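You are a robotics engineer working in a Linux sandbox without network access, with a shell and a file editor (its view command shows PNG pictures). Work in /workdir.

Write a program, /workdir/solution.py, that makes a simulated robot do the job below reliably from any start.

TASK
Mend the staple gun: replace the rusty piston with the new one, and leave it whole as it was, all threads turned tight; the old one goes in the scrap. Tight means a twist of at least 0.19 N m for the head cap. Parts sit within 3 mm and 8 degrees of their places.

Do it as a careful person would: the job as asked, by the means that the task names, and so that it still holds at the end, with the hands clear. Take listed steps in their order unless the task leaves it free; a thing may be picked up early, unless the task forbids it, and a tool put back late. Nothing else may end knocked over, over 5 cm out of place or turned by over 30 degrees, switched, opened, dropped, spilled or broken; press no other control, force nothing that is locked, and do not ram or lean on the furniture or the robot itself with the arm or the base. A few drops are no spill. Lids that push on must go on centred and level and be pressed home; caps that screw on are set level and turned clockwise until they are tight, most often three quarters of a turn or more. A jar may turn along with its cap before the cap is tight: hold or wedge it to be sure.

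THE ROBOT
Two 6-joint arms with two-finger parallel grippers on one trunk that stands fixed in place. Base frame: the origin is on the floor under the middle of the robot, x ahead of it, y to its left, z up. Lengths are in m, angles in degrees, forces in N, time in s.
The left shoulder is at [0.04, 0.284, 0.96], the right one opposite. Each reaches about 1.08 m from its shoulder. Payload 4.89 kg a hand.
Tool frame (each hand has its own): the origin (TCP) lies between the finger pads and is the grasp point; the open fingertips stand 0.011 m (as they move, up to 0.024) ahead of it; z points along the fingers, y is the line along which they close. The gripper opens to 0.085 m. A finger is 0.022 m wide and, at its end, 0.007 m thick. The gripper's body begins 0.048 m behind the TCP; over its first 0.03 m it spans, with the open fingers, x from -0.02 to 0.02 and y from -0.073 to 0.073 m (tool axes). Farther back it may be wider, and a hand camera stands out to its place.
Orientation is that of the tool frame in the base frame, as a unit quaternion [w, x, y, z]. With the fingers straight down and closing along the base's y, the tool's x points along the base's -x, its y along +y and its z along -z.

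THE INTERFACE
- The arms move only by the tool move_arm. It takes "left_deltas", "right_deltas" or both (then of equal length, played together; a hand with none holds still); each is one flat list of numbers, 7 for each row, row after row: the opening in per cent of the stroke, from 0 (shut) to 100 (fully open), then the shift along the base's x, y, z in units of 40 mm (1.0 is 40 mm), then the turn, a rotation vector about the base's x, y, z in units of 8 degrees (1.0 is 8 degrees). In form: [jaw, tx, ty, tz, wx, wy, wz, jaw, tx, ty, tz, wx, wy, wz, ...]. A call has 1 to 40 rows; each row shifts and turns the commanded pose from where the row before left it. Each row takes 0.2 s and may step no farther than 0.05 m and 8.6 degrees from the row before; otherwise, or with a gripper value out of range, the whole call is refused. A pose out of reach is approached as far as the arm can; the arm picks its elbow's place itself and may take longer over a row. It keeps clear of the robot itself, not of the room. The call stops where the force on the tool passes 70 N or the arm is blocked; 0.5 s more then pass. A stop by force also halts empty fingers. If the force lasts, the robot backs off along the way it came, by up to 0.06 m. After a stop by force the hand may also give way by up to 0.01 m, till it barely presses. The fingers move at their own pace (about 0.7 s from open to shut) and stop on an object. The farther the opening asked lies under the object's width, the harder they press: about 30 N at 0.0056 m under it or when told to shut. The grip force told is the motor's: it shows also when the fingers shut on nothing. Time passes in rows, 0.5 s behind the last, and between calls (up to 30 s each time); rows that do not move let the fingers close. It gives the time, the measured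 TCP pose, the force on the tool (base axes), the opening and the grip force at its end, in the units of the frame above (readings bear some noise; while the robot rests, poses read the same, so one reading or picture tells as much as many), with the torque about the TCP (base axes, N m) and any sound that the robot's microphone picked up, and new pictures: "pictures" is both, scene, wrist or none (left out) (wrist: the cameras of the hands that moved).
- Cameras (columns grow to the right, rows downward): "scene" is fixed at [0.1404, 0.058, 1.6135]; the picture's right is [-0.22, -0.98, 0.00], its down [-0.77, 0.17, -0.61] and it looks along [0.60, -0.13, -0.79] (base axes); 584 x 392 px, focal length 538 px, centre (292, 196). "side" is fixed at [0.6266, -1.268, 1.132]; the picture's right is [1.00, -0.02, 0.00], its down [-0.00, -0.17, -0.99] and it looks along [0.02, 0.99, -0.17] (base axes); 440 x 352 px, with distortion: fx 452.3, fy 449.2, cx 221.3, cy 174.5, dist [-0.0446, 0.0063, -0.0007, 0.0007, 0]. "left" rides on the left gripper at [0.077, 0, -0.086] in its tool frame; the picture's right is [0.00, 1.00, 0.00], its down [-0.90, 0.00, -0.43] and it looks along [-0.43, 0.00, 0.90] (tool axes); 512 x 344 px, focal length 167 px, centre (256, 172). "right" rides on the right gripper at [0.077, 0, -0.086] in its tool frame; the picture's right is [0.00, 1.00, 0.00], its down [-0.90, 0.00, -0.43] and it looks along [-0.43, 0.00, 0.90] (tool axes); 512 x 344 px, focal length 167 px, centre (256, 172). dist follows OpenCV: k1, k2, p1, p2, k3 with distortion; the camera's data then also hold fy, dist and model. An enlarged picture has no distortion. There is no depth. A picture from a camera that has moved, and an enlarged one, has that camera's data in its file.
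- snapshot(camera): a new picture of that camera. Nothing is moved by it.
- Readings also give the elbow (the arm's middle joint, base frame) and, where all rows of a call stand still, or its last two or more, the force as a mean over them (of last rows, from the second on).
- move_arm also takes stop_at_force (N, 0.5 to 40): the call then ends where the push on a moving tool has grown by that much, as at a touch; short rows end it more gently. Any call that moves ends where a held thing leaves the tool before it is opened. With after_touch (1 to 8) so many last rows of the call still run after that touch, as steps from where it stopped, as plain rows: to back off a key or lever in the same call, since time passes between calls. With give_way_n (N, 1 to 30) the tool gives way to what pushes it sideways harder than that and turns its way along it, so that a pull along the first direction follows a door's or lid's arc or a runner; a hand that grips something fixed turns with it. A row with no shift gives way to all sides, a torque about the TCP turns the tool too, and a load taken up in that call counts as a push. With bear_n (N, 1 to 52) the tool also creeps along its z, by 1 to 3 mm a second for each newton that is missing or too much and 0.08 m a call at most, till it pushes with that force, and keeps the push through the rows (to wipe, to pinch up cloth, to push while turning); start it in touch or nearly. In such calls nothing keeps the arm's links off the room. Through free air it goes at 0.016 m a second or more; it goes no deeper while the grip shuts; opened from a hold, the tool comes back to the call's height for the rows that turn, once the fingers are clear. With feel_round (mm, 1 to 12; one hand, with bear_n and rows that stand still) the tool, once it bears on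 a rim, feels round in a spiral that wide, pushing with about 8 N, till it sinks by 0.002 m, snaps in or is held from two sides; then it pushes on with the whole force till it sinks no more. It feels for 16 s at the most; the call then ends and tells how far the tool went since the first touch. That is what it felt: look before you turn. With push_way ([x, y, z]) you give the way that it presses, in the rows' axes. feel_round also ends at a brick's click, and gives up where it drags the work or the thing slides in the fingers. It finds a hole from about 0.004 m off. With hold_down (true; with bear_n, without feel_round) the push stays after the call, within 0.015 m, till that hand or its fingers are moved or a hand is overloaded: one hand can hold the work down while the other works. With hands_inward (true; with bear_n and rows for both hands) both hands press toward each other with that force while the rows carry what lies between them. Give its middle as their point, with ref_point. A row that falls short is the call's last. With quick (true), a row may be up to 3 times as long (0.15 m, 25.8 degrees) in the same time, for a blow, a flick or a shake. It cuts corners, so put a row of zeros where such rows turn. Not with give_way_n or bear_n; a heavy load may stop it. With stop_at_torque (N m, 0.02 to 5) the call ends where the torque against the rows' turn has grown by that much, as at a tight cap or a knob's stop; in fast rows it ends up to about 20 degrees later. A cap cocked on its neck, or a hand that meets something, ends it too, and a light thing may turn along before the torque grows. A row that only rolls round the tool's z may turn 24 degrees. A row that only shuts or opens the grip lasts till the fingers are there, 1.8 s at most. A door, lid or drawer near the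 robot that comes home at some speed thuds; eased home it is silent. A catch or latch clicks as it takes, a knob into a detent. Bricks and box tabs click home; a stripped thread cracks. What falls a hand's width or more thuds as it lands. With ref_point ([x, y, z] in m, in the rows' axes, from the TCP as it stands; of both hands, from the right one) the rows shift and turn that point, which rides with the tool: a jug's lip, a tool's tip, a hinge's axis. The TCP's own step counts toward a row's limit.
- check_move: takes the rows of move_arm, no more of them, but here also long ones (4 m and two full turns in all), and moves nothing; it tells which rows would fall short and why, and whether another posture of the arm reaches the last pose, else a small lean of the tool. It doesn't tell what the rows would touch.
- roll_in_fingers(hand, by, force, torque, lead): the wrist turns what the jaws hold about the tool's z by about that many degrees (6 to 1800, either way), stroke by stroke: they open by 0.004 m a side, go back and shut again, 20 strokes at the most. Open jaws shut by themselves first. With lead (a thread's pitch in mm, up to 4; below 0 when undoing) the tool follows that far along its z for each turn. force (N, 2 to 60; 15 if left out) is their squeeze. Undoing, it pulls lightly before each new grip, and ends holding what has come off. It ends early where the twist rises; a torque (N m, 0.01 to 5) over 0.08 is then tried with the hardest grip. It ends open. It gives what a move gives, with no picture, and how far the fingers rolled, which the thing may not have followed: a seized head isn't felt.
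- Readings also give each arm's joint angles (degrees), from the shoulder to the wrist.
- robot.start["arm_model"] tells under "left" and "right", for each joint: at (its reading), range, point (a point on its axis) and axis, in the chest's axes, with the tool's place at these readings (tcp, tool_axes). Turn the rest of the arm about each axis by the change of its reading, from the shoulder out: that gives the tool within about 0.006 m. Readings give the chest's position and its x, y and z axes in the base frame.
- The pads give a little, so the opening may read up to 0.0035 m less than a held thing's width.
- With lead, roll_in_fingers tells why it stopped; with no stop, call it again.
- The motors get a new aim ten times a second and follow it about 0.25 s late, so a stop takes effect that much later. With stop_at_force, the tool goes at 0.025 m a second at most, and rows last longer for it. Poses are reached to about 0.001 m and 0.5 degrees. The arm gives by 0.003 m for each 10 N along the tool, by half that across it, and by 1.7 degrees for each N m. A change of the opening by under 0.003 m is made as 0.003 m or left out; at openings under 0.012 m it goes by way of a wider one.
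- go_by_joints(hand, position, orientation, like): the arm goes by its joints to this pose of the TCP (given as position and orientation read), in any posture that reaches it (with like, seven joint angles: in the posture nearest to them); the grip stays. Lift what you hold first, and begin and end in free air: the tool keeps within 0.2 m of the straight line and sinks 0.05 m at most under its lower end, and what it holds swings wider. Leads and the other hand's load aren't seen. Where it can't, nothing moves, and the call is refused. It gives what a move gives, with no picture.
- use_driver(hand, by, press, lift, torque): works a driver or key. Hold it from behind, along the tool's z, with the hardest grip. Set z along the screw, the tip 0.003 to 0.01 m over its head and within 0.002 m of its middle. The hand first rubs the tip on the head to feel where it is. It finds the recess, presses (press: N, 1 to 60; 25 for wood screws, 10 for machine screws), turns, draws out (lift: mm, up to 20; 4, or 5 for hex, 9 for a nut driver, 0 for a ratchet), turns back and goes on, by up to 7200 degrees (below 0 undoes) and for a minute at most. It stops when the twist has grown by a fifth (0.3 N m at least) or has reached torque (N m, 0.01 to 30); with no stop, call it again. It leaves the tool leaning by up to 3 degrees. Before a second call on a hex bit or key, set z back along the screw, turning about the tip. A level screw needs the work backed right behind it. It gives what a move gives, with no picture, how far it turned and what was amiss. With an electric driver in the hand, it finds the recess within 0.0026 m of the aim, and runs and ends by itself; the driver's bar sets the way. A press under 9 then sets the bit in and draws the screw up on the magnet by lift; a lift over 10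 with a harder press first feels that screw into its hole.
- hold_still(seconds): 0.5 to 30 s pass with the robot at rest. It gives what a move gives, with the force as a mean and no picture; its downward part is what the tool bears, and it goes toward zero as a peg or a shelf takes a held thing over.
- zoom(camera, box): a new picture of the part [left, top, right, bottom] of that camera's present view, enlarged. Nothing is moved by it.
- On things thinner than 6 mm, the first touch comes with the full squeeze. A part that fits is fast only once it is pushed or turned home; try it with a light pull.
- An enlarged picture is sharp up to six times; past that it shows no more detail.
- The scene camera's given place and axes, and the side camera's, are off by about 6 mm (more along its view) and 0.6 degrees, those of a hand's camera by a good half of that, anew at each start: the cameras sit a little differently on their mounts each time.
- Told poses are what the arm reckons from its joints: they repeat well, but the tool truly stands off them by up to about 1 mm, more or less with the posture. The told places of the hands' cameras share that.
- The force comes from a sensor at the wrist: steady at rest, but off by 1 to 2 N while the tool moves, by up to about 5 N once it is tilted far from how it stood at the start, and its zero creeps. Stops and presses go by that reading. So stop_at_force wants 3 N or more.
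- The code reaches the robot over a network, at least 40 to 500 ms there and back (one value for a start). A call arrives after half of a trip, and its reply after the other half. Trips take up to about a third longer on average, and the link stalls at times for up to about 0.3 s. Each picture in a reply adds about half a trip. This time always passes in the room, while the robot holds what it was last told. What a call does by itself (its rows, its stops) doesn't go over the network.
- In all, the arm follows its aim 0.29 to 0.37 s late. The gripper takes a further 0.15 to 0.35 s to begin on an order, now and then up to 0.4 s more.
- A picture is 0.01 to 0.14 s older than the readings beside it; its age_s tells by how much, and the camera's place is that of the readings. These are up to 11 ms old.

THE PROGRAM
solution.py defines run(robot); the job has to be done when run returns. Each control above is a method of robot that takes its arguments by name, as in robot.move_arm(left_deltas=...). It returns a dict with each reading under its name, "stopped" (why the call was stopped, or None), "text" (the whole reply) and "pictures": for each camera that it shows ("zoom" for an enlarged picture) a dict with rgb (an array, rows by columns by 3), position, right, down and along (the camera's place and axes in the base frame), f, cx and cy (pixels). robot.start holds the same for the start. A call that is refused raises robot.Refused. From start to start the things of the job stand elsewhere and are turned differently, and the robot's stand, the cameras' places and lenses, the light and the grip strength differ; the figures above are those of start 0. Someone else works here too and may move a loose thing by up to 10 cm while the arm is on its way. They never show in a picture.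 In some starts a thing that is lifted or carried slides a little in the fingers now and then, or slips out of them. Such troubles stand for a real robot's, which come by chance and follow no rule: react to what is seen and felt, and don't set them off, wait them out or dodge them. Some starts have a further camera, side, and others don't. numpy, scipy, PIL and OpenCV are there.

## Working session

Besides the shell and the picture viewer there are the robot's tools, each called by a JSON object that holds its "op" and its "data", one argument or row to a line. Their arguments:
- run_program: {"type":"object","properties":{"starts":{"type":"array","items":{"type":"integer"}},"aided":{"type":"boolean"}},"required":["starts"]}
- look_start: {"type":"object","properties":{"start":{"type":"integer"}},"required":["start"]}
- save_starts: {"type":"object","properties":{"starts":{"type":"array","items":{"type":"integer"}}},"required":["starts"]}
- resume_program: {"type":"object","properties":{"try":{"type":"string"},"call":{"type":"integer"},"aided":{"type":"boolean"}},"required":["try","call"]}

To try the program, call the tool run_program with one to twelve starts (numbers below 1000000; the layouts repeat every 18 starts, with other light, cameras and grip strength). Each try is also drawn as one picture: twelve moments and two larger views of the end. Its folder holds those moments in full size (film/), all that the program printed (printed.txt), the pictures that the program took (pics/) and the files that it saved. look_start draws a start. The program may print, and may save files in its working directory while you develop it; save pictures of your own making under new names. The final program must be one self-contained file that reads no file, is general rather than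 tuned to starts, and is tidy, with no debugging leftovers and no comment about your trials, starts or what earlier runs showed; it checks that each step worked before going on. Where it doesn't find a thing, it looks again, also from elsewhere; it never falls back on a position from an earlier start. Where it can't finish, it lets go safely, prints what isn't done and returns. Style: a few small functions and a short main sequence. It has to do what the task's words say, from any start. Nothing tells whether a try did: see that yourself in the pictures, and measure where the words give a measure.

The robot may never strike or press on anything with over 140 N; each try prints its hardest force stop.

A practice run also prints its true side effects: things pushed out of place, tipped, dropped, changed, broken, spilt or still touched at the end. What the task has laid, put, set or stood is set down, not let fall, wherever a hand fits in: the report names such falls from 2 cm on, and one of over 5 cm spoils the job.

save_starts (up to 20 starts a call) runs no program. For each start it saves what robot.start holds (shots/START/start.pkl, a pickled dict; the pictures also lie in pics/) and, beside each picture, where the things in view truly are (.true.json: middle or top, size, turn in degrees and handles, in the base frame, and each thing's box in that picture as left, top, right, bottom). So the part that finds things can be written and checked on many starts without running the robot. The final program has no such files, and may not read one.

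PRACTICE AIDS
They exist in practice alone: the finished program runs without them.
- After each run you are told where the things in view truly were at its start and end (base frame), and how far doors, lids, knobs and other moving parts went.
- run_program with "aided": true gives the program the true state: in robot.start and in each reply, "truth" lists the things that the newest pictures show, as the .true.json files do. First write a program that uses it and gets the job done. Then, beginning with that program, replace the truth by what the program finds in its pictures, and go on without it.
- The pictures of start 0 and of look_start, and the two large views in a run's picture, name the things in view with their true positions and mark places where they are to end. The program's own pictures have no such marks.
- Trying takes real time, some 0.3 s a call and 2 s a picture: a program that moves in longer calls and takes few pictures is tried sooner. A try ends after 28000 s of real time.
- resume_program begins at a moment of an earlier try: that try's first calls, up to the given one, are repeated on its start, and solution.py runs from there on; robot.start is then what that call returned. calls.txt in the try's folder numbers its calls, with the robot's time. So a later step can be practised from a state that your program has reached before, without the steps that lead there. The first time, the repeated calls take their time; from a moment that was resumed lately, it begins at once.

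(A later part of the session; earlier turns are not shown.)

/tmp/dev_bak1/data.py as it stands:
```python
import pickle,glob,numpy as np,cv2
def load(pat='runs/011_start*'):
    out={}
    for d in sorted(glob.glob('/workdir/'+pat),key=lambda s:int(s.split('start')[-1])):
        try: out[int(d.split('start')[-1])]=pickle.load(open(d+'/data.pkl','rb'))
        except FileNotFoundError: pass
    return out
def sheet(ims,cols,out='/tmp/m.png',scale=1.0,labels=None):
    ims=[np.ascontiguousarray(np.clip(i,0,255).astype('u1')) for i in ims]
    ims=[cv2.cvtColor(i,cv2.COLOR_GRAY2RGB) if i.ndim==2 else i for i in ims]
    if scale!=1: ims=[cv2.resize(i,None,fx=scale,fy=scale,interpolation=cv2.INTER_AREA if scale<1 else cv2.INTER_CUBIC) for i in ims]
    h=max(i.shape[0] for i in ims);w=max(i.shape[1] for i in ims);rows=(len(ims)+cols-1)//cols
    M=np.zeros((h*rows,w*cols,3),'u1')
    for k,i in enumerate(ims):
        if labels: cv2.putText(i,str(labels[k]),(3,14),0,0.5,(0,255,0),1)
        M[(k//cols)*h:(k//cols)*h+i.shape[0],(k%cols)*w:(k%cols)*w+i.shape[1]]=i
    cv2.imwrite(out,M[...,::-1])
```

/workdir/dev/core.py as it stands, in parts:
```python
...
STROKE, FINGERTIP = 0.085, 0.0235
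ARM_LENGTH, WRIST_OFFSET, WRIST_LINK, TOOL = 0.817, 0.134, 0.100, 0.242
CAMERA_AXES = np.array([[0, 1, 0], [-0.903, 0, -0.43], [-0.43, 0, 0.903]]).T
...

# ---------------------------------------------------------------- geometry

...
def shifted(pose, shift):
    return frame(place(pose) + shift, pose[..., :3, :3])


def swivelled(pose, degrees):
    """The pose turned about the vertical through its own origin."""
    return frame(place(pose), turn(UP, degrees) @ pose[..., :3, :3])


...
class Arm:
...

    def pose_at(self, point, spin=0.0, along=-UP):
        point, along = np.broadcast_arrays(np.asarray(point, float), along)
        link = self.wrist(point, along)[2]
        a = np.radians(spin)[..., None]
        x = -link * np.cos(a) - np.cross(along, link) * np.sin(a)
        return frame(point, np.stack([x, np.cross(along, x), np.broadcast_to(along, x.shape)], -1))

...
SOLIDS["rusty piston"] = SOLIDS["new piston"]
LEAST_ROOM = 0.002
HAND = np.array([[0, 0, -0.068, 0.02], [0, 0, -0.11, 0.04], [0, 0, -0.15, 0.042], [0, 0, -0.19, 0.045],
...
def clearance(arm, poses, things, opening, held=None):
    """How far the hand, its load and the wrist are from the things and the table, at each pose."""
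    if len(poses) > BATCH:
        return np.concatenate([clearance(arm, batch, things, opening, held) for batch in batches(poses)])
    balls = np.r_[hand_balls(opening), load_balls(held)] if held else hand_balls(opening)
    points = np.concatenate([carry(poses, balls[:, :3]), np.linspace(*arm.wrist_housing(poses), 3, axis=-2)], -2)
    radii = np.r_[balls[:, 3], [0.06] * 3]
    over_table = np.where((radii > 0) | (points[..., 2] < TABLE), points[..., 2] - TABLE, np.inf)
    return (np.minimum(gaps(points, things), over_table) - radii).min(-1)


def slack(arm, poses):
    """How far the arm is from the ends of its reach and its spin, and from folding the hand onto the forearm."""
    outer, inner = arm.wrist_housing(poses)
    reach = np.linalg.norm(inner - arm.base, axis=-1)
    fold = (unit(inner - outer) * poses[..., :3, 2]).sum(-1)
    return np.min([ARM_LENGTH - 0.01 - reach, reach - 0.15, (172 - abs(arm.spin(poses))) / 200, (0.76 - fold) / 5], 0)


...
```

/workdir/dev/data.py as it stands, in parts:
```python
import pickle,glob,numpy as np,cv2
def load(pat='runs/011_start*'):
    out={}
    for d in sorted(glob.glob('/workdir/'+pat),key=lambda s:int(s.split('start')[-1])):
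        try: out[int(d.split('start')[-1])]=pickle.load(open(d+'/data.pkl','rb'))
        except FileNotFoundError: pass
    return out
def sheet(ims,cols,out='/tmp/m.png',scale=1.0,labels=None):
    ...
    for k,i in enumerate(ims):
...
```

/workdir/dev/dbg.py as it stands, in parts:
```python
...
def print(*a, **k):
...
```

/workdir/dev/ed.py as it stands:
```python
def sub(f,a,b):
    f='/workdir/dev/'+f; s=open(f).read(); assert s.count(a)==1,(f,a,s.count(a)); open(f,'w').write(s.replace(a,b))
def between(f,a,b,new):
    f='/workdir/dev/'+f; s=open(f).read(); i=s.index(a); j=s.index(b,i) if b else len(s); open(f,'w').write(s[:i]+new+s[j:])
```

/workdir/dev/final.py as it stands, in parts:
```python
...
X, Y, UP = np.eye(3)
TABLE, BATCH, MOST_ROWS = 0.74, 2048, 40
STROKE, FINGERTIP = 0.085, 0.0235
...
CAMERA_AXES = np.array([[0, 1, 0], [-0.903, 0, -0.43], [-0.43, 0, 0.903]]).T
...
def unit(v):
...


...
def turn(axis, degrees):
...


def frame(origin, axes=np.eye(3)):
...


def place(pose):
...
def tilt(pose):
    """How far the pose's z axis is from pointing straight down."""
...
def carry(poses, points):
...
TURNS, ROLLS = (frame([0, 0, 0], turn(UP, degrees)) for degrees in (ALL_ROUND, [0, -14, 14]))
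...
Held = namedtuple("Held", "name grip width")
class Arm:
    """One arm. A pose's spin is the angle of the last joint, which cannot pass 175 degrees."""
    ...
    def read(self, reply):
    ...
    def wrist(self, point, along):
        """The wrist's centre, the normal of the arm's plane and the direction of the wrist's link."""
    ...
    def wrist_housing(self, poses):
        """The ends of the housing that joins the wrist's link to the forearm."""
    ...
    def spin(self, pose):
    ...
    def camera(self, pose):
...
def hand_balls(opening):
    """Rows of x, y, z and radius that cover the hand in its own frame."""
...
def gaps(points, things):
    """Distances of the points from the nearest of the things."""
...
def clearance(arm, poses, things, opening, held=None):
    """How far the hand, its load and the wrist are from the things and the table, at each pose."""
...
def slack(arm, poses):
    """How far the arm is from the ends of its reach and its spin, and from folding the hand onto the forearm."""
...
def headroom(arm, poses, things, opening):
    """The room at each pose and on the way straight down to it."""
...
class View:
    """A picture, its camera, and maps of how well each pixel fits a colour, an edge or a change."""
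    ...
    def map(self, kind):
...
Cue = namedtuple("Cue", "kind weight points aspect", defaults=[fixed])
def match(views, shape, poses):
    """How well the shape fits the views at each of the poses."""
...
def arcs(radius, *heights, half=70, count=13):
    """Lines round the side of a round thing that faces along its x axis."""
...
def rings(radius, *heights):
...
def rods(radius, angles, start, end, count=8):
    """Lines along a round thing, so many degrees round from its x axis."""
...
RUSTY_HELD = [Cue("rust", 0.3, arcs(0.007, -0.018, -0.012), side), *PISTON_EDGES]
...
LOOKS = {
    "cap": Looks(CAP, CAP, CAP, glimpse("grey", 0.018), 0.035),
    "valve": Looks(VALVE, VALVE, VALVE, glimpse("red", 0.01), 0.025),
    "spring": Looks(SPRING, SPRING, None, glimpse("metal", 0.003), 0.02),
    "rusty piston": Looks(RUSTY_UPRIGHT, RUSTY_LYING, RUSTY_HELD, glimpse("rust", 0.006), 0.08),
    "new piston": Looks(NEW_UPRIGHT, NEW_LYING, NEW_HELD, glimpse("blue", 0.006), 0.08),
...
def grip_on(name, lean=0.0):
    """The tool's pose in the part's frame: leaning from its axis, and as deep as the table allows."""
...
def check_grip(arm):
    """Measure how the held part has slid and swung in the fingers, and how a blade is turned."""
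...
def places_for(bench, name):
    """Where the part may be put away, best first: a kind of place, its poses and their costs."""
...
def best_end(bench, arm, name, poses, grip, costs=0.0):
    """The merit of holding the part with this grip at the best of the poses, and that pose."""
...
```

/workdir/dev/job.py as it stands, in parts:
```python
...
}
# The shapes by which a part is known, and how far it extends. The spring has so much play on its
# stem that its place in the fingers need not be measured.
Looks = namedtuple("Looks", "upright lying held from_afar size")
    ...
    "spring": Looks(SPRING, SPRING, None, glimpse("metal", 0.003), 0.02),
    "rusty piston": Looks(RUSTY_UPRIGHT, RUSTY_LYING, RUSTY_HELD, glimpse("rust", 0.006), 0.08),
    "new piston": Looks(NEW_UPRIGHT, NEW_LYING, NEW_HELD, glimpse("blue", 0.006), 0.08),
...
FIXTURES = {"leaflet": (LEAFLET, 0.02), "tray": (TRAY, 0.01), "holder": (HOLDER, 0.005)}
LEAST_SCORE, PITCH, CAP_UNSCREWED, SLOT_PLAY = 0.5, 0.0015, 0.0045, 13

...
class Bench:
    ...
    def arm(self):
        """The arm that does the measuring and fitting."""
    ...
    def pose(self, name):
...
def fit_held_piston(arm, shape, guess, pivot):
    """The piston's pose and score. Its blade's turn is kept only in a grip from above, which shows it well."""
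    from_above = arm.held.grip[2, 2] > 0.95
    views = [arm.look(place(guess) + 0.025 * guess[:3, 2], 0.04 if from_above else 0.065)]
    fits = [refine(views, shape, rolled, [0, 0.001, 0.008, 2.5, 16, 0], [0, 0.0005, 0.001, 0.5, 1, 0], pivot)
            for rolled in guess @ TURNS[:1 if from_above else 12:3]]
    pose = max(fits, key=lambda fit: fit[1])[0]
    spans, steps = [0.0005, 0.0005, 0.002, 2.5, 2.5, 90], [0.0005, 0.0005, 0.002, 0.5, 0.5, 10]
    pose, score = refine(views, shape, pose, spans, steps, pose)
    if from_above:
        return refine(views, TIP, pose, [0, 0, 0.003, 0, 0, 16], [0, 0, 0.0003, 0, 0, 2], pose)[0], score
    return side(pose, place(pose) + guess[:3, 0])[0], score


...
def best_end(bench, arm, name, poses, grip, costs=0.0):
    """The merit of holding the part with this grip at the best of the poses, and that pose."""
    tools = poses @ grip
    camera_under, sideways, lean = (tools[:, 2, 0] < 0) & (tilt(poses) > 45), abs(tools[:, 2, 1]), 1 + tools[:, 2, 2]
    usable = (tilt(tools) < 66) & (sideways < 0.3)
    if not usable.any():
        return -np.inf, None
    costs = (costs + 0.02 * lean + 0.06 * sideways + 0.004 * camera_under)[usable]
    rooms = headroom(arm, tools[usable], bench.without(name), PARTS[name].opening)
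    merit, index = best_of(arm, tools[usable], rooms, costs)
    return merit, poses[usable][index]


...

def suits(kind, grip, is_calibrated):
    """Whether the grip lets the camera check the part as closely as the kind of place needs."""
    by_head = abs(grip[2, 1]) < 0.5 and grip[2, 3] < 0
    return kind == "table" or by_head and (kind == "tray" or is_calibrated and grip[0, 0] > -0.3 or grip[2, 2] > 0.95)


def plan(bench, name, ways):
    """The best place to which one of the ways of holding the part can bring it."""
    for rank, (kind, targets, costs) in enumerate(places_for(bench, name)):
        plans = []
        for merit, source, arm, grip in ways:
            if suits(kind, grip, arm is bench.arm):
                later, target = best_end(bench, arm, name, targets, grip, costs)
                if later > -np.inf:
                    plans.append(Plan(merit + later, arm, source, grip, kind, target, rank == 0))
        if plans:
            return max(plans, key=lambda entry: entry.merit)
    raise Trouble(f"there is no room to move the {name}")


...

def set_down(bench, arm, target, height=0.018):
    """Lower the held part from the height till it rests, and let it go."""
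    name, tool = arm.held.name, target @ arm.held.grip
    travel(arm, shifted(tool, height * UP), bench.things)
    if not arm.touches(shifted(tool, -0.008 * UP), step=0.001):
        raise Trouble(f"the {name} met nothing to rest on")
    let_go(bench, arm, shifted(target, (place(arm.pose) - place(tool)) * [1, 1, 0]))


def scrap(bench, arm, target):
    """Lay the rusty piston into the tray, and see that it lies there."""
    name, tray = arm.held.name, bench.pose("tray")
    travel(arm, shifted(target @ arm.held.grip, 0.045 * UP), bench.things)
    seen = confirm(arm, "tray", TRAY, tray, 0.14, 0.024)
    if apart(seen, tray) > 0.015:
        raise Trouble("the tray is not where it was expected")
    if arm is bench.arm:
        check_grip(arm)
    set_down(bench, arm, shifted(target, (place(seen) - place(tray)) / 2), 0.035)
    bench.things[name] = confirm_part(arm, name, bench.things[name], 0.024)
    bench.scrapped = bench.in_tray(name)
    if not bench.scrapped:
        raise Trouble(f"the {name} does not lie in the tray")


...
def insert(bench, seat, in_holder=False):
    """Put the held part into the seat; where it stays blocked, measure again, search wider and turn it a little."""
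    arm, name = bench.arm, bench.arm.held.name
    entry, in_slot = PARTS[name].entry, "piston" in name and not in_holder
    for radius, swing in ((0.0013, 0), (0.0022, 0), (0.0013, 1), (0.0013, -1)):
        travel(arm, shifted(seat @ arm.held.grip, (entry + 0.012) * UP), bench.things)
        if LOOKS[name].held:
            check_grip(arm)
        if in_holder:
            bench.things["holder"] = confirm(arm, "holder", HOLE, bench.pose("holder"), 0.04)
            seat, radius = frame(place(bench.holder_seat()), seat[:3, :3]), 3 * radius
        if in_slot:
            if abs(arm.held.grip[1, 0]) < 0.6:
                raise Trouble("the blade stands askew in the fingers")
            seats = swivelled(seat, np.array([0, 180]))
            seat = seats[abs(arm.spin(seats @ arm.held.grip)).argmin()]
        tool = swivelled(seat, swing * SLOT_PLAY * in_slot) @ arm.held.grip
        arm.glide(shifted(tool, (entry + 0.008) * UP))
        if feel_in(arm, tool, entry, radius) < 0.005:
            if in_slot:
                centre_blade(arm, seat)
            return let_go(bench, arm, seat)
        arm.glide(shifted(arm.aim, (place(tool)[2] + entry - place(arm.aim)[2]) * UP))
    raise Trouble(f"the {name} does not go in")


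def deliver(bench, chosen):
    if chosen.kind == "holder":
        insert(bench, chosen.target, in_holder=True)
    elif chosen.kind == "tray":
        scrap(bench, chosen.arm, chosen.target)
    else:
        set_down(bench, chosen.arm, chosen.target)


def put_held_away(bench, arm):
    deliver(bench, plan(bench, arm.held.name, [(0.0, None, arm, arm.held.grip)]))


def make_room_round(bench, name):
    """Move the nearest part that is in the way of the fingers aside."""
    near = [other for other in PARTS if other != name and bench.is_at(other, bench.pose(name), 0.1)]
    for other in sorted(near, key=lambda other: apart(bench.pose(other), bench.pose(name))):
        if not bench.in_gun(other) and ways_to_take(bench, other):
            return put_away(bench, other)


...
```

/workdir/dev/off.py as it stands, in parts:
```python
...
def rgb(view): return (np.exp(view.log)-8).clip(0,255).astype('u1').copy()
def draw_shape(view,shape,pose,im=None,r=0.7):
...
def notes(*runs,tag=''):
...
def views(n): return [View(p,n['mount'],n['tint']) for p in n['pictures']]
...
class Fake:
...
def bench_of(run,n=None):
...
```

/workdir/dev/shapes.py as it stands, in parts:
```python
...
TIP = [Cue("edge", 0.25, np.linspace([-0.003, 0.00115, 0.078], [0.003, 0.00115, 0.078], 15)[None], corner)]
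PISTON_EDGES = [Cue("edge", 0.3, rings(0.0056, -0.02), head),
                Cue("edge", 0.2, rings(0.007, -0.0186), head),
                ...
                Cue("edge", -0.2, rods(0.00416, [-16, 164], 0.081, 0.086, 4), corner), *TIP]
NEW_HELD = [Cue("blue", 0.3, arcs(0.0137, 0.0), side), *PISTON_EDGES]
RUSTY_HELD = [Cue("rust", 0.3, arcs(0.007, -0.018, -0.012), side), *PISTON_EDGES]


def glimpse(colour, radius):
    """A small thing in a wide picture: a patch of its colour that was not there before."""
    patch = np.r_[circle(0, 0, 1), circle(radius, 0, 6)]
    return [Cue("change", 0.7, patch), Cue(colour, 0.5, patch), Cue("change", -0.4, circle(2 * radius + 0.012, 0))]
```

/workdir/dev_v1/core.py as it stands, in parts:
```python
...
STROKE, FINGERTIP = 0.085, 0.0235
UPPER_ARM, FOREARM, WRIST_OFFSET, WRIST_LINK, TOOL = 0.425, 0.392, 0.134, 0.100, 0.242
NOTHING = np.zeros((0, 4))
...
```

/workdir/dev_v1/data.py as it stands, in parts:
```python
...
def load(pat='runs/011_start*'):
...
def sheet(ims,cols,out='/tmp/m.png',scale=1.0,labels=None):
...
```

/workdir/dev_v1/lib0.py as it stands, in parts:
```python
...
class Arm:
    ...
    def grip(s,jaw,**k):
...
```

View /workdir/runs/041_start5407/film.png

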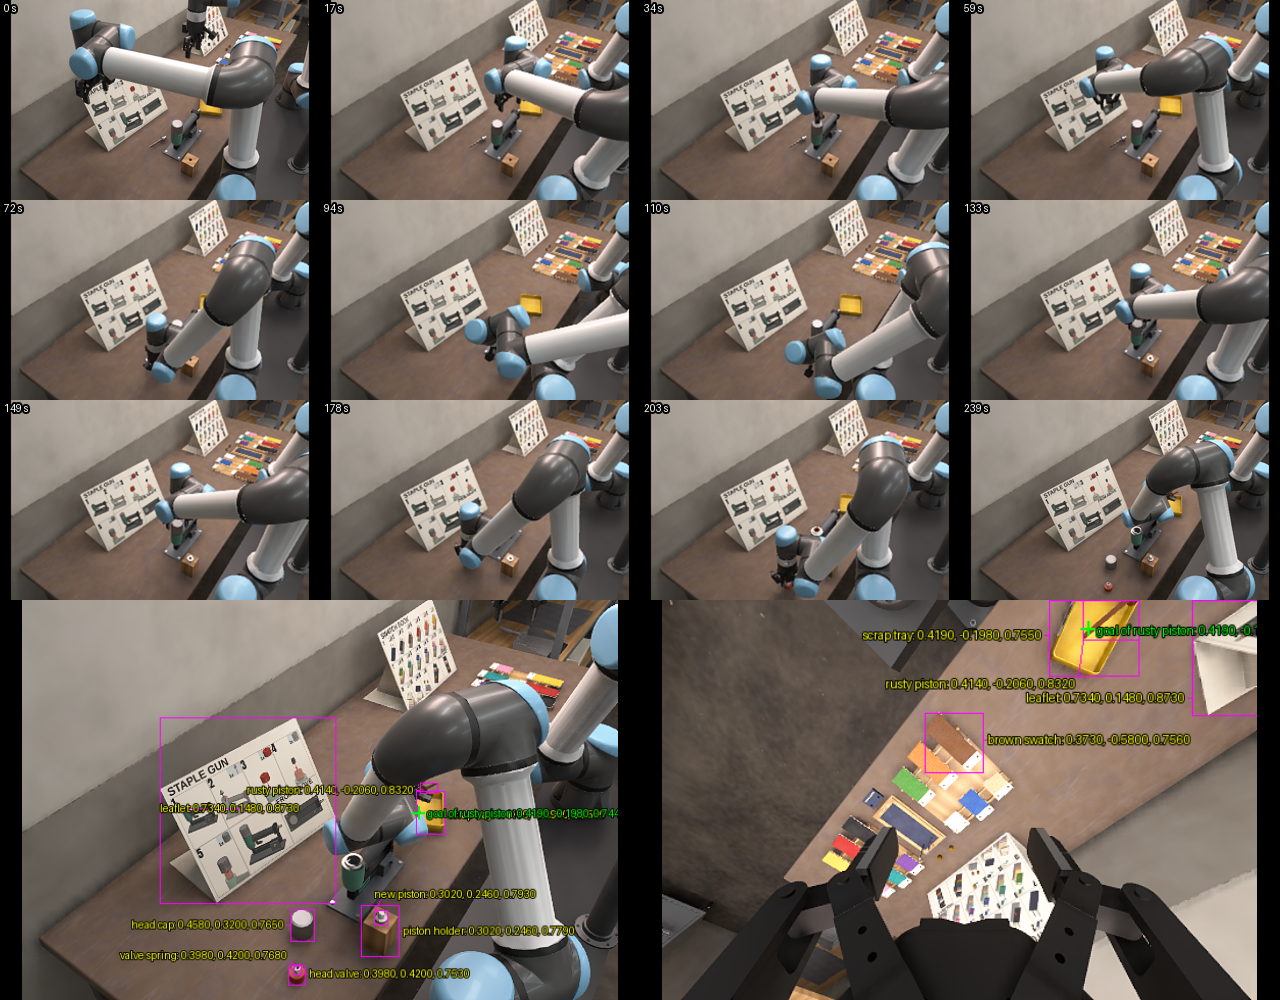

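```bash
cd /workdir && ./mk final; cat > /tmp/a.py <<'E'
exec(open('/workdir/dev/off.py').read())
import json
f=Fake(); m=f.start['arm_model']['left']
for k,v in m.items(): print(k,np.round(v,3).tolist() if k!='x' else v)
a=Arm(f,'left')
w,x,y,z=[-0.287, -0.645, 0.651, -0.279]
P=frame([0.418, -0.139, 0.8536],Rotation.from_quat([x,y,z,w]).as_matrix())
print(P,a.wrist(place(P),P[:3,2]),a.wrist_housing(P),a.spin(P),slack(a,P))
for n in (106,107):
    print(json.load(open(f'/workdir/runs/039_start5407/pics/{sorted(os.listdir("/workdir/runs/039_start5407/pics"))[0]}')).keys()) if 0 else 0
E
python3 /tmp/a.py; ls runs/039_start5407/pics | tr '\n' ' ' | cut -c1-700
```

```text
at [8.42, -1.19, 0.0, 88.58, 87.3, 89.92, 8.46]
range [[-170.0, 170.0], [-95.0, 112.0], [0.0, 0.0], [2.0, 164.0], [-66.0, 273.0], [-170.0, 170.0], [-175.0, 175.0]]
point [[0.06, 0.42, 0.0], [0.04, 0.284, 0.0], [0.04, 0.284, 0.0], [0.05, 0.414, 0.425], [0.438, 0.357, 0.443], [0.419, 0.231, 0.443], [0.518, 0.217, 0.343]]
axis [[0.0, 0.0, -1.0], [0.146, 0.989, 0.0], [0.0, 0.0, 0.0], [0.146, 0.989, 0.0], [-0.146, -0.989, 0.0], [0.989, -0.146, -0.002], [0.002, 0.001, 1.0]]
000_left.json 000_left.png 000_right.json 000_right.png 000_scene.json 000_scene.png 000_side.json 000_side.png 001_scene.json 001_scene.png 002_left.json 002_left.png 003_right.json 003_right.png 007_zoom.json 007_zoom.png 008_zoom.json 008_zoom.png 011_zoom.json 011_zoom.png 012_zoom.json 012_zoom.png 014_zoom.json 014_zoom.png 015_zoom.json 015_zoom.png 017_zoom.json 017_zoom.png 020_zoom.json 020_zoom.png 022_zoom.json 022_zoom.png 024_zoom.json 024_zoom.png 027_zoom.json 027_zoom.png 037_zoom.json 037_zoom.png 039_zoom.json 039_zoom.png 042_zoom.json 042_zoom.png 044_zoom.json 044_zoom.png 048_zoom.json 048_zoom.png 060_zoom.json 060_zoom.png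 067_zoom.json 067_zoom.png 068_zoom.json 068Traceback (most recent call last):
  File "/tmp/a.py", line 4, in <module>
    for k,v in m.items(): print(k,np.round(v,3).tolist() if k!='x' else v)
                                  ~~~~~~~~^^^^^
    return _wrapfunc(a, 'round', decimals=decimals, out=out)
    return _wrapit(obj, method, *args, **kwds)
    result = getattr(arr, method)(*args, **kwds)
numpy._core._exceptions._UFuncOutputCastingError: Cannot cast ufunc 'multiply' output from dtype('float64') to dtype('bool') with casting rule 'same_kind'
```

```bash
cd /workdir && cat > /tmp/a.py <<'E'
exec(open('/workdir/dev/off.py').read())
import json
f=Fake(); m=f.start['arm_model']['left']
def fk(q):
    T=np.eye(4); pts=[]
    for a0,a,p,ax in zip(m['at'],q,m['point'],m['axis']):
        pts.append(carry(T,np.array([p],float))[0]+[0,0,.96])
        if np.any(ax):
            R=turn(unit(np.array(ax)),a-a0); T=T@frame(np.array(p)-R@p,R)
    return np.array(pts),carry(T,np.array([m['tcp']]))[0]+[0,0,.96]
print(fk([31.8, 33.4, 0.0, 118.2, 180.4, 50.8, 131.7]))
a=Arm(f,'left')
w,x,y,z=[-0.287, -0.645, 0.651, -0.279]
P=frame([0.418, -0.139, 0.8536],Rotation.from_quat([x,y,z,w]).as_matrix())
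print(P,a.wrist(place(P),P[:3,2]),a.wrist_housing(P),a.spin(P),slack(a,P),sep='\n')
gun=frame([0.408,0.19,0.74],turn(UP,-90))
print(clearance(a,P[None],{'gun':gun},0.0), gaps(np.array(a.wrist_housing(P)),{'gun':gun}))
for p in sorted(glob.glob('/workdir/runs/039_start5407/pics/1[0-3]*.json'))[:8]:
    j=json.load(open(p)); C=frame(j['position'],np.stack([j[k] for k in ('right','down','along')],1)); T=C@inv(a.camera(np.eye(4)))
    print(p[-13:],place(T),T[:3,2],a.spin(T).round(),np.array(a.wrist_housing(T)).ravel(),clearance(a,T[None],{'gun':gun},0.0))
E
python3 /tmp/a.py
```

```text
(array([[ 0.06  ,  0.42  ,  0.96  ],
       [-0.0127,  0.3027,  0.96  ],
       [-0.0127,  0.3027,  0.96  ],
       [ 0.2552,  0.2908,  1.3148],
       [ 0.4136,  0.1925,  0.97  ],
       [ 0.3467,  0.0846,  0.97  ],
       [ 0.4196, -0.0351,  0.9503]]), array([ 0.4174, -0.1393,  0.8539]))
[[-0.0032 -0.9999 -0.0138  0.418 ]
 [-0.6796  0.0123 -0.7335 -0.139 ]
 [ 0.7336  0.007  -0.6796  0.8536]
 [ 0.      0.      0.      1.    ]]
(array([0.4213, 0.0385, 1.0181]), array([0.5264, 0.8502, 0.    ]), array([ 0.7447, -0.4611,  0.4826]))
(array([0.3469, 0.0846, 0.9698]), array([0.4174, 0.1985, 0.9698]))
-131.67721393370215
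0.20161393033148925
[-0.0071] [0.1004 0.0858]
118_zoom.json [0.4079 0.19   0.9512] [-0.0018  0.0016 -0.9999] -105.0 [0.3116 0.2151 1.1934 0.3457 0.3447 1.1934] [0.0437]
134_zoom.json [ 0.4219 -0.1466  0.818 ] [-0.0406 -0.5118 -0.858 ] -125.0 [0.3551 0.0341 0.9954 0.435  0.1417 0.9954] [0.0084]
135_zoom.json [ 0.4218 -0.1465  0.818 ] [-0.0406 -0.5116 -0.8581] -125.0 [0.355  0.0341 0.9954 0.4349 0.1417 0.9954] [0.0084]
```

```bash
cd /workdir && cat > /tmp/a.py <<'E'
exec(open('/workdir/dev/off.py').read())
import json
from PIL import Image
n=notes('040_start5407',tag='check_grip rusty')[0]
a=Arm(Fake(),'left'); a.mount,a.tint=n['mount'],n['tint']
def pic(k):
    p=f'/workdir/runs/039_start5407/pics/{k}_zoom'
    j=json.load(open(p+'.json')); j['rgb']=np.array(Image.open(p+'.png').convert('RGB')); return View(j,a.mount,a.tint)
v=pic(135); T=v.told@inv(frame([0.077, 0, -0.086], CAMERA_AXES))
a.pose=T; a.look=lambda *x:v
g=grip_on('rusty piston',52); 
G=[g,g@TURNS[12]]
ims=[]
for g in G:
    guess=T@inv(g); print(place(guess),tilt(guess))
    if abs(tilt(guess)-83)>10: continue
    a.held=Held('rusty piston',g,0.014); check_grip(a); p=T@inv(a.held.grip); print('->',place(p),tilt(p),a.held.grip, g)
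    ims=[rgb(v),draw_shape(v,RUSTY_HELD,guess),draw_shape(v,RUSTY_HELD,p)]
ims+=[rgb(pic(134)),rgb(views(n)[0]),draw_shape(views(n)[0],RUSTY_HELD,n['pose'])]
sheet(ims,3)
E
python3 /tmp/a.py
```

```text
[ 0.4192 -0.1753  0.802 ] 82.87603253892881
-> [ 0.4167 -0.1815  0.7973] 66.83172503782717 [[ 0.8086  0.0213 -0.5878  0.0052]
 [-0.0607  0.9971 -0.0474  0.0009]
 [ 0.5851  0.074   0.8076 -0.0406]
 [ 0.      0.      0.      1.    ]] [[ 0.6157  0.     -0.788   0.0123]
 [ 0.      1.      0.      0.    ]
 [ 0.788   0.      0.6157 -0.0306]
 [ 0.      0.      0.      1.    ]]
[ 0.422 -0.147  0.785] 21.15474127191572
```

View /tmp/m.png

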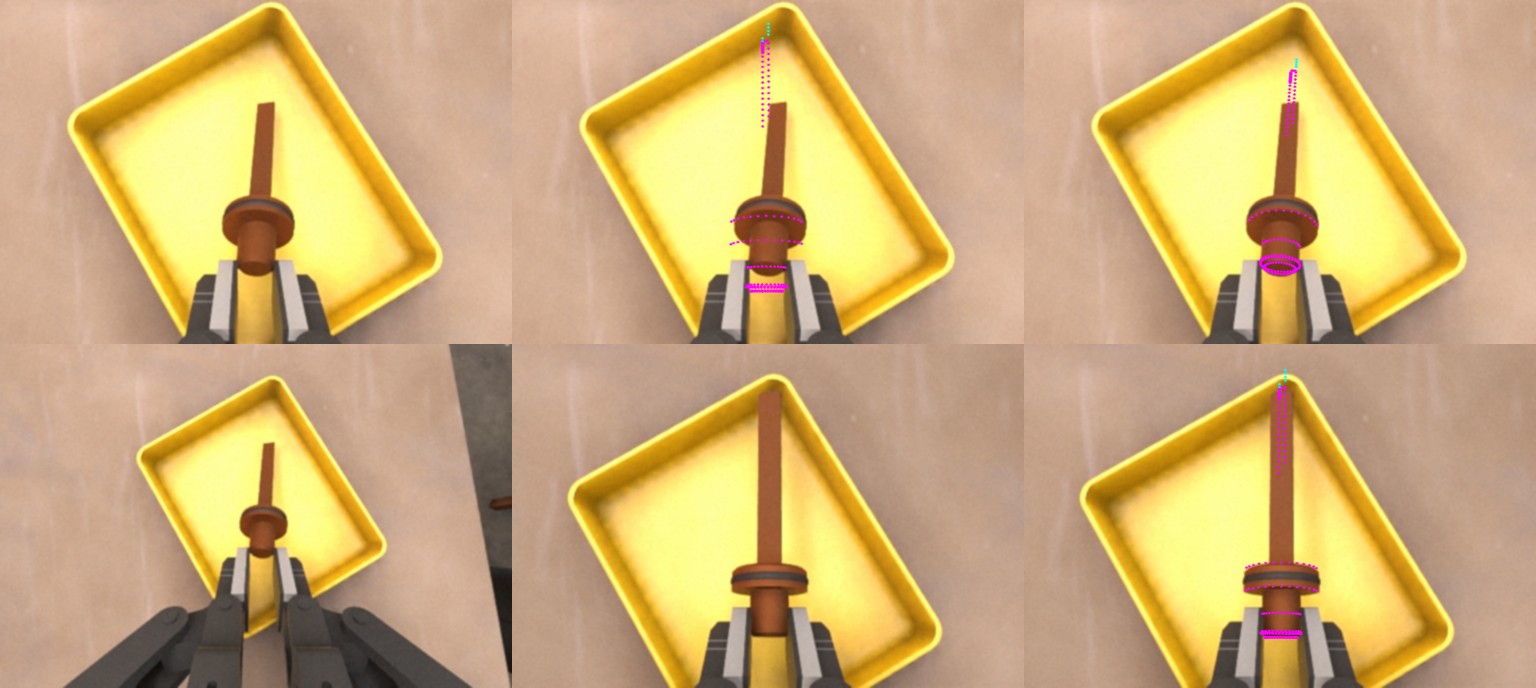

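```bash
cd /workdir && cat > /tmp/a.py <<'E'
exec(open('/workdir/dev/off.py').read())
import json
from PIL import Image
n=notes('040_start5407',tag='check_grip rusty')[0]
b=bench_of('040_start5407',110); a=b.arm
def pic(k):
    p=f'/workdir/runs/039_start5407/pics/{k}_zoom'
    j=json.load(open(p+'.json')); j['rgb']=np.array(Image.open(p+'.png').convert('RGB')); return View(j,a.mount,a.tint)
v=pic(135); T=v.told@inv(frame([0.077, 0, -0.086], CAMERA_AXES))
a.pose=a.aim=T; a.look=lambda *x:v
g=grip_on('rusty piston',52); a.held=Held('rusty piston',g,0.014); ims=[]
print(list(b.things))
for i in range(3):
    check_grip(a); p=T@inv(a.held.grip); print(place(p),tilt(p),match([v],RUSTY_HELD,p[None]),place(a.held.grip@frame(FINGERTIP*UP)))
    ims.append(draw_shape(v,RUSTY_HELD,p))
    for kind,poses,costs in places_for(b,'rusty piston'):
        tools=poses@a.held.grip
        hr=headroom(a,tools,b.things,0.03)
        print('  ',kind,len(poses),tilt(tools).min().round(),tilt(tools).max().round(),abs(tools[:,2,1]).min().round(2),hr.max().round(4),best_end(b,a,'rusty piston',poses,a.held.grip,costs)[0], carry(tools[:1],hand_balls(0.03)[8:,:3])[...,2].min()-TABLE)
sheet(ims,3)
E
python3 /tmp/a.py
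```

```text
['stand', 'gun', 'leaflet', 'tray', 'holder', 'new piston', 'cap', 'valve']
[ 0.4167 -0.1815  0.7973] 66.83172503782717 [0.7248] [-0.0086 -0.0002 -0.0216]
   tray 1044 47.0 49.0 0.01 0.0 -inf 0.0042376037716833626
   table 720 47.0 47.0 0.01 0.0356 0.014673459000158042 0.00023760377168347002
[ 0.417  -0.1798  0.7953] 56.67780719583297 [0.6967] [-0.0098 -0.0003 -0.0195]
   tray 1044 57.0 59.0 0.03 0.0 -inf 0.0013851550782018052
   table 720 57.0 57.0 0.03 -0.0026 -inf -0.0026148449217981984
[ 0.417  -0.1798  0.7952] 56.678399307327595 [0.7003] [-0.0097 -0.0002 -0.0195]
   tray 1044 57.0 59.0 0.03 0.0 -inf 0.0014634233060404345
   table 720 57.0 57.0 0.03 -0.0025 -inf -0.002536576693959569
```

View /tmp/m.png

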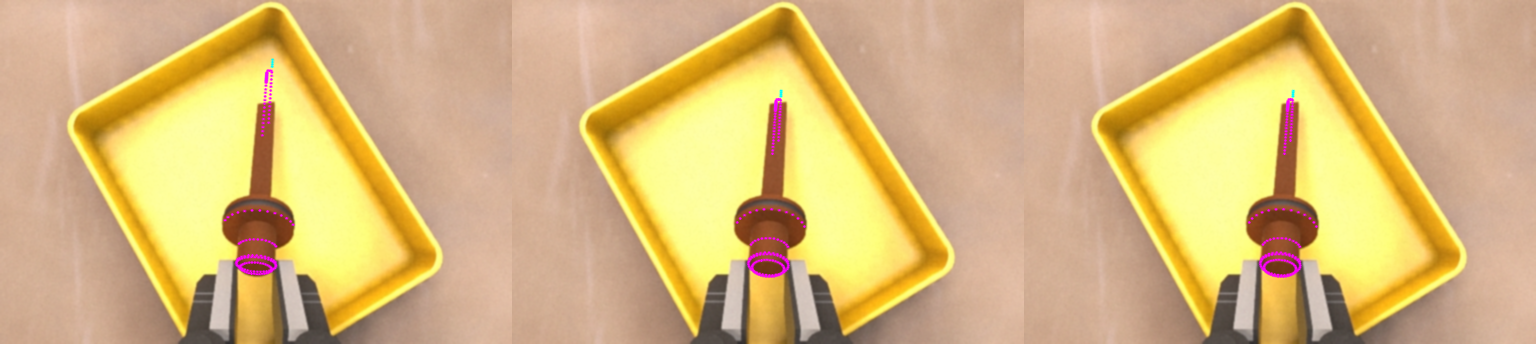

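```bash
cd /workdir && python3 - <<'E'
exec(open('/workdir/dev/ed.py').read())
sub('core.py','ARM_LENGTH, WRIST_OFFSET, WRIST_LINK, TOOL = 0.817, 0.134, 0.100, 0.242','UPPER_ARM, FOREARM, WRIST_OFFSET, WRIST_LINK, TOOL = 0.425, 0.392, 0.134, 0.100, 0.242')
sub('core.py','np.min([ARM_LENGTH - 0.01 - reach, reach - 0.15, (172 - abs(arm.spin(poses))) / 200, (0.76 - fold) / 5], 0)',
 'np.min([UPPER_ARM + FOREARM - 0.01 - reach, reach - 0.15,\n                   (172 - abs(arm.spin(poses))) / 200, (0.76 - fold) / 5], 0)')
sub('core.py','''    def pose_at(self, point''','''    def links(self, poses):
        """Points along the wrist's housing and the lower half of the forearm."""
        outer, inner = self.wrist_housing(poses)
        way, reach = unit(inner - self.base), np.linalg.norm(inner - self.base, axis=-1, keepdims=True)
        cosine = np.clip((FOREARM ** 2 + reach ** 2 - UPPER_ARM ** 2) / (2 * FOREARM * reach), -1, 1)
        forearm = FOREARM * (np.sqrt(1 - cosine ** 2) * unit(UP - way * way[..., 2:]) - cosine * way)
        return np.stack([outer, (outer + inner) / 2, inner, inner + forearm / 4, inner + forearm / 2], -2)

    def pose_at(self, point''')
sub('core.py','''    points = np.concatenate([carry(poses, balls[:, :3]), np.linspace(*arm.wrist_housing(poses), 3, axis=-2)], -2)
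    radii = np.r_[balls[:, 3], [0.06] * 3]''','''    points = np.concatenate([carry(poses, balls[:, :3]), arm.links(poses)], -2)
    radii = np.r_[balls[:, 3], LINK_RADII]''')
sub('core.py','LEAST_ROOM = 0.002','LEAST_ROOM, LINK_RADII = 0.002, [0.06, 0.06, 0.06, 0.055, 0.05]')
sub('core.py','"""How far the hand, its load and the wrist are from','"""How far the hand, its load and the arm are from')
sub('core.py','''# ---------------------------------------------------------------- geometry''','''class NoRoom(Trouble):
    """A part cannot be put down as it is held."""


# ---------------------------------------------------------------- geometry''')
sub('job.py','[0, 0.001, 0.008, 2.5, 16, 0], [0, 0.0005, 0.001, 0.5, 1, 0], pivot)','[0, 0.001, 0.01, 2.5, 32, 0], [0, 0.0005, 0.001, 0.5, 1, 0], pivot)')
sub('job.py','LEAST_SCORE, PITCH, CAP_UNSCREWED, SLOT_PLAY = 0.5, 0.0015, 0.0045, 13','LEAST_SCORE, PITCH, CAP_UNSCREWED, SLOT_PLAY, GRIP_PLAY = 0.5, 0.0015, 0.0045, 13, 0.006')
sub('job.py','''    tools = poses @ grip
    camera_under''','''    tools = shifted(poses @ grip, GRIP_PLAY * UP * bool(arm.held))
    camera_under''')
sub('job.py','''def set_down(bench, arm, target, height=0.018):
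    """Lower the held part from the height till it rests, and let it go."""
    name, tool = arm.held.name, target @ arm.held.grip
''','''def tool_for(bench, arm, target):
    """The tool's pose that brings the part, as it is held now, to the target."""
    tool = target @ arm.held.grip
    if headroom(arm, shifted(tool, GRIP_PLAY * UP), bench.things, arm.jaw) < -LEAST_ROOM:
        raise NoRoom(f"there is no room to put the {arm.held.name} down as it is held")
    return tool


def set_down(bench, arm, target, height=0.018):
    """Lower the held part from the height till it rests, and let it go."""
    name, tool = arm.held.name, tool_for(bench, arm, target)
''')
sub('job.py','tool = swivelled(seat, swing * SLOT_PLAY * in_slot) @ arm.held.grip','tool = tool_for(bench, arm, swivelled(seat, swing * SLOT_PLAY * in_slot))')
between('job.py','def deliver(bench, chosen):','def make_room_round','''def deliver(bench, chosen):
    """Put the held part where the plan says; True if that is the best of its places."""
    if chosen.kind == "holder":
        insert(bench, chosen.target, in_holder=True)
    elif chosen.kind == "tray":
        scrap(bench, chosen.arm, chosen.target)
    else:
        set_down(bench, chosen.arm, chosen.target)
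    return chosen.is_final


def put_held_away(bench, arm):
    return deliver(bench, plan(bench, arm.held.name, [(0.0, None, arm, arm.held.grip)]))


''')
sub('job.py','''        deliver(bench, chosen)
        if chosen.is_final:
            return
''','''        try:
            done = deliver(bench, chosen)
        except NoRoom:
            done = put_held_away(bench, chosen.arm)
        if done:
            return
''')
E
./mk; python3 dev/lint.py; cat > /tmp/b.py <<'E'
exec(open('/tmp/a.py').read().split('for i in range(3)')[0])
t=time.time(); check_grip(a); p=T@inv(a.held.grip); print(place(p),tilt(p),time.time()-t)
tg=frame([0.42,-0.175,0.7585],(T@inv(g))[:3,:3])
try: print(tool_for(b,a,tg))
except Trouble as e: print(e)
c=plan(b,'rusty piston',[(0.0,None,a,a.held.grip)]); print(c.kind,place(c.target),tilt(c.target@c.grip),c.merit); print(place(tool_for(b,a,c.target)))
w,x,y,z=[-0.287, -0.645, 0.651, -0.279]
P=frame([0.418, -0.139, 0.8536],Rotation.from_quat([x,y,z,w]).as_matrix()); L=a.links(P); print(2*L[4]-L[2])
# regression of held fits and room on recorded runs
N=notes('03[78]*',tag='check_grip'); d=[];rm=[]
for n in N:
    nm=n['tag'][11:]
    if 'piston' not in nm: continue
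    a.mount,a.tint,a.pose=n['mount'],n['tint'],n['tool']; v=views(n)[0]; a.look=lambda *x:v
    a.held=Held(nm,inv(n['pose'])@n['tool'],0.014); check_grip(a); p=a.pose@inv(a.held.grip)
    d.append(np.linalg.norm(carry(p,np.array([[0,0,0.078]]))-carry(n['pose'],np.array([[0,0,0.078]]))))
print(len(d),np.sort(d)[-6:]*1000,np.median(d)*1000)
E
python3 /tmp/b.py
```

```text
unused globals []
unused in fixed {'eye'}
Trouble [] OutOfReach [] NoRoom [] Arm [] View ['grain', 'ridge', 'change'] Bench [] [] 1476
['stand', 'gun', 'leaflet', 'tray', 'holder', 'new piston', 'cap', 'valve']
[ 0.417  -0.1799  0.7952] 56.740495147417676 9.044046401977539
there is no room to put the rusty piston down as it is held
table [0.5375 0.0509 0.7545] 57.088474913239274 0.0017422090001553807
[0.5383 0.0107 0.7601]
[0.259  0.2966 1.3147]
63 [ 0.9608  0.9866  1.2246  1.2749  1.5189 12.8172] 0.10350522467723555
```

```bash
cd /workdir && cat > /tmp/b.py <<'E'
exec(open('/workdir/dev/off.py').read())
from multiprocessing import Pool
N=[n for n in notes('03[4-8]*',tag='check_grip') if 'piston' in n['tag']]
def job(i):
    cv2.setNumThreads(1)
    n=N[i]; a=Arm(Fake(),'left'); nm=n['tag'][11:]
    a.mount,a.tint,a.pose=n['mount'],n['tint'],n['tool']; v=views(n)[0]; a.look=lambda *x:v
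    a.held=Held(nm,inv(n['pose'])@n['tool'],0.014)
    try: check_grip(a)
    except Trouble: return None
    p=a.pose@inv(a.held.grip); d=np.linalg.norm(carry(p,np.array([[0,0,0.078]]))-carry(n['pose'],np.array([[0,0,0.078]])))
    if d>0.002:
        print(n['run'],n['n'],nm,round(d*1000,1),tilt(n['pose']).round(),tilt(p).round(),n['truth'].get(nm,{}).get('tilt'),match([v],LOOKS[nm].held,np.array([n['pose'],p])),flush=True)
        return [draw_shape(v,LOOKS[nm].held,n['pose']),draw_shape(v,LOOKS[nm].held,p)]
with Pool(2) as P: R=[r for r in P.map(job,range(len(N))) if r]
print(len(N)); sheet(sum(R,[])[:8],4,scale=0.75)
E
timeout 570 python3 /tmp/b.py
```

```text
034:77 96 rusty piston 2.4 80.0 80.0 81 [1.2749 1.1374]
034:1001 263 new piston 4.1 18.0 19.0 20 [0.2054 0.8557]
034:204 76 new piston 5.5 5.0 3.0 2 [1.0192 0.6311]
034:204 95 new piston 5.7 2.0 5.0 6 [1.015  0.5326]
034:1002 179 rusty piston 4.0 81.0 83.0 83 [1.1531 0.7937]
034:204 114 new piston 5.7 3.0 6.0 6 [1.0092 0.5327]
034:204 133 new piston 5.2 2.0 4.0 5 [0.9396 0.5811]
034:204 166 new piston 5.1 1.0 3.0 3 [0.9418 0.5661]
034:204 185 new piston 5.3 2.0 5.0 5 [1.0222 0.6339]
034:204 204 new piston 5.0 2.0 5.0 5 [1.0633 0.6291]
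034:1008 153 rusty piston 4.3 80.0 82.0 83 [1.1926 0.8474]
034:204 223 new piston 6.3 2.0 6.0 5 [1.043  0.5862]
034:204 287 new piston 10.8 7.0 2.0 2 [1.0646 1.1036]
034:204 306 new piston 2.5 8.0 9.0 8 [0.7023 1.2172]
034:204 360 rusty piston 2.7 83.0 84.0 83 [1.4185 1.1212]
034:1012 99 rusty piston 3.8 87.0 89.0 83 [0.9703 0.5115]
038:1029 210 new piston 12.8 8.0 1.0 1 [0.4476 0.7766]
125
```

```bash
cd /workdir && python3 - <<'E'
exec(open('/workdir/dev/ed.py').read())
sub('job.py','''    if arm is bench.arm:
        check_grip(arm)
    set_down(bench, arm, shifted(target''','''    set_down(bench, arm, shifted(target''')
sub('job.py','RUSTY_LYING, RUSTY_HELD,','RUSTY_LYING, None,')
sub('job.py','''# The shapes by which a part is known, and how far it extends. The spring has so much play on its
# stem that its place in the fingers need not be measured.''','''# The shapes by which a part is known, and how far it extends. The spring and the rusty piston have
# so much play where they go that their place in the fingers need not be measured.''')
between('shapes.py','PISTON_EDGES = [','def glimpse','''NEW_HELD = [Cue("blue", 0.3, arcs(0.0137, 0.0), side),
            Cue("edge", 0.3, rings(0.0056, -0.02), head),
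            Cue("edge", 0.2, rings(0.007, -0.0186), head),
            Cue("edge", 0.5, arcs(0.0131, 0.004), flank),
            Cue("edge", 0.3, arcs(0.0131, -0.004), side),
            Cue("edge", 0.4, rods(0.00416, [-16, 164], 0.045, 0.077, 14), corner),
            Cue("edge", 0.1, np.linspace([0.004, -0.0008, 0.078], [0.004, 0.0008, 0.078], 3)[None], corner),
            Cue("edge", -0.2, rods(0.00416, [-16, 164], 0.081, 0.086, 4), corner), *TIP]


''')
between('job.py','def suits(kind','def plan(bench','''def shows_blade(grip, is_calibrated):
    """Whether the hand camera can measure a piston in this grip well enough to aim it at the holder."""
    by_head = abs(grip[2, 1]) < 0.5 and grip[2, 3] < 0
    return by_head and (is_calibrated and grip[0, 0] > -0.3 or grip[2, 2] > 0.95)


''')
sub('job.py','if suits(kind, grip, arm is bench.arm):','if kind != "holder" or shows_blade(grip, arm is bench.arm):')
E
./mk; python3 dev/lint.py; grep -n "scrap(bench, arm" -A14 dev/job.py | head -20
```

```text
unused globals []
unused in fixed {'eye'}
Trouble [] OutOfReach [] NoRoom [] Arm [] View ['grain', 'ridge', 'change'] Bench [] [] 1473
579:def scrap(bench, arm, target):
580-    """Lay the rusty piston into the tray, and see that it lies there."""
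581-    name, tray = arm.held.name, bench.pose("tray")
582-    travel(arm, shifted(target @ arm.held.grip, 0.045 * UP), bench.things)
583-    seen = confirm(arm, "tray", TRAY, tray, 0.14, 0.024)
584-    if apart(seen, tray) > 0.015:
585-        raise Trouble("the tray is not where it was expected")
586-    set_down(bench, arm, shifted(target, (place(seen) - place(tray)) / 2), 0.035)
587-    bench.things[name] = confirm_part(arm, name, bench.things[name], 0.024)
588-    bench.scrapped = bench.in_tray(name)
589-    if not bench.scrapped:
590-        raise Trouble(f"the {name} does not lie in the tray")
591-
592-
593-def feel_in(arm, tool, height, radius):
```

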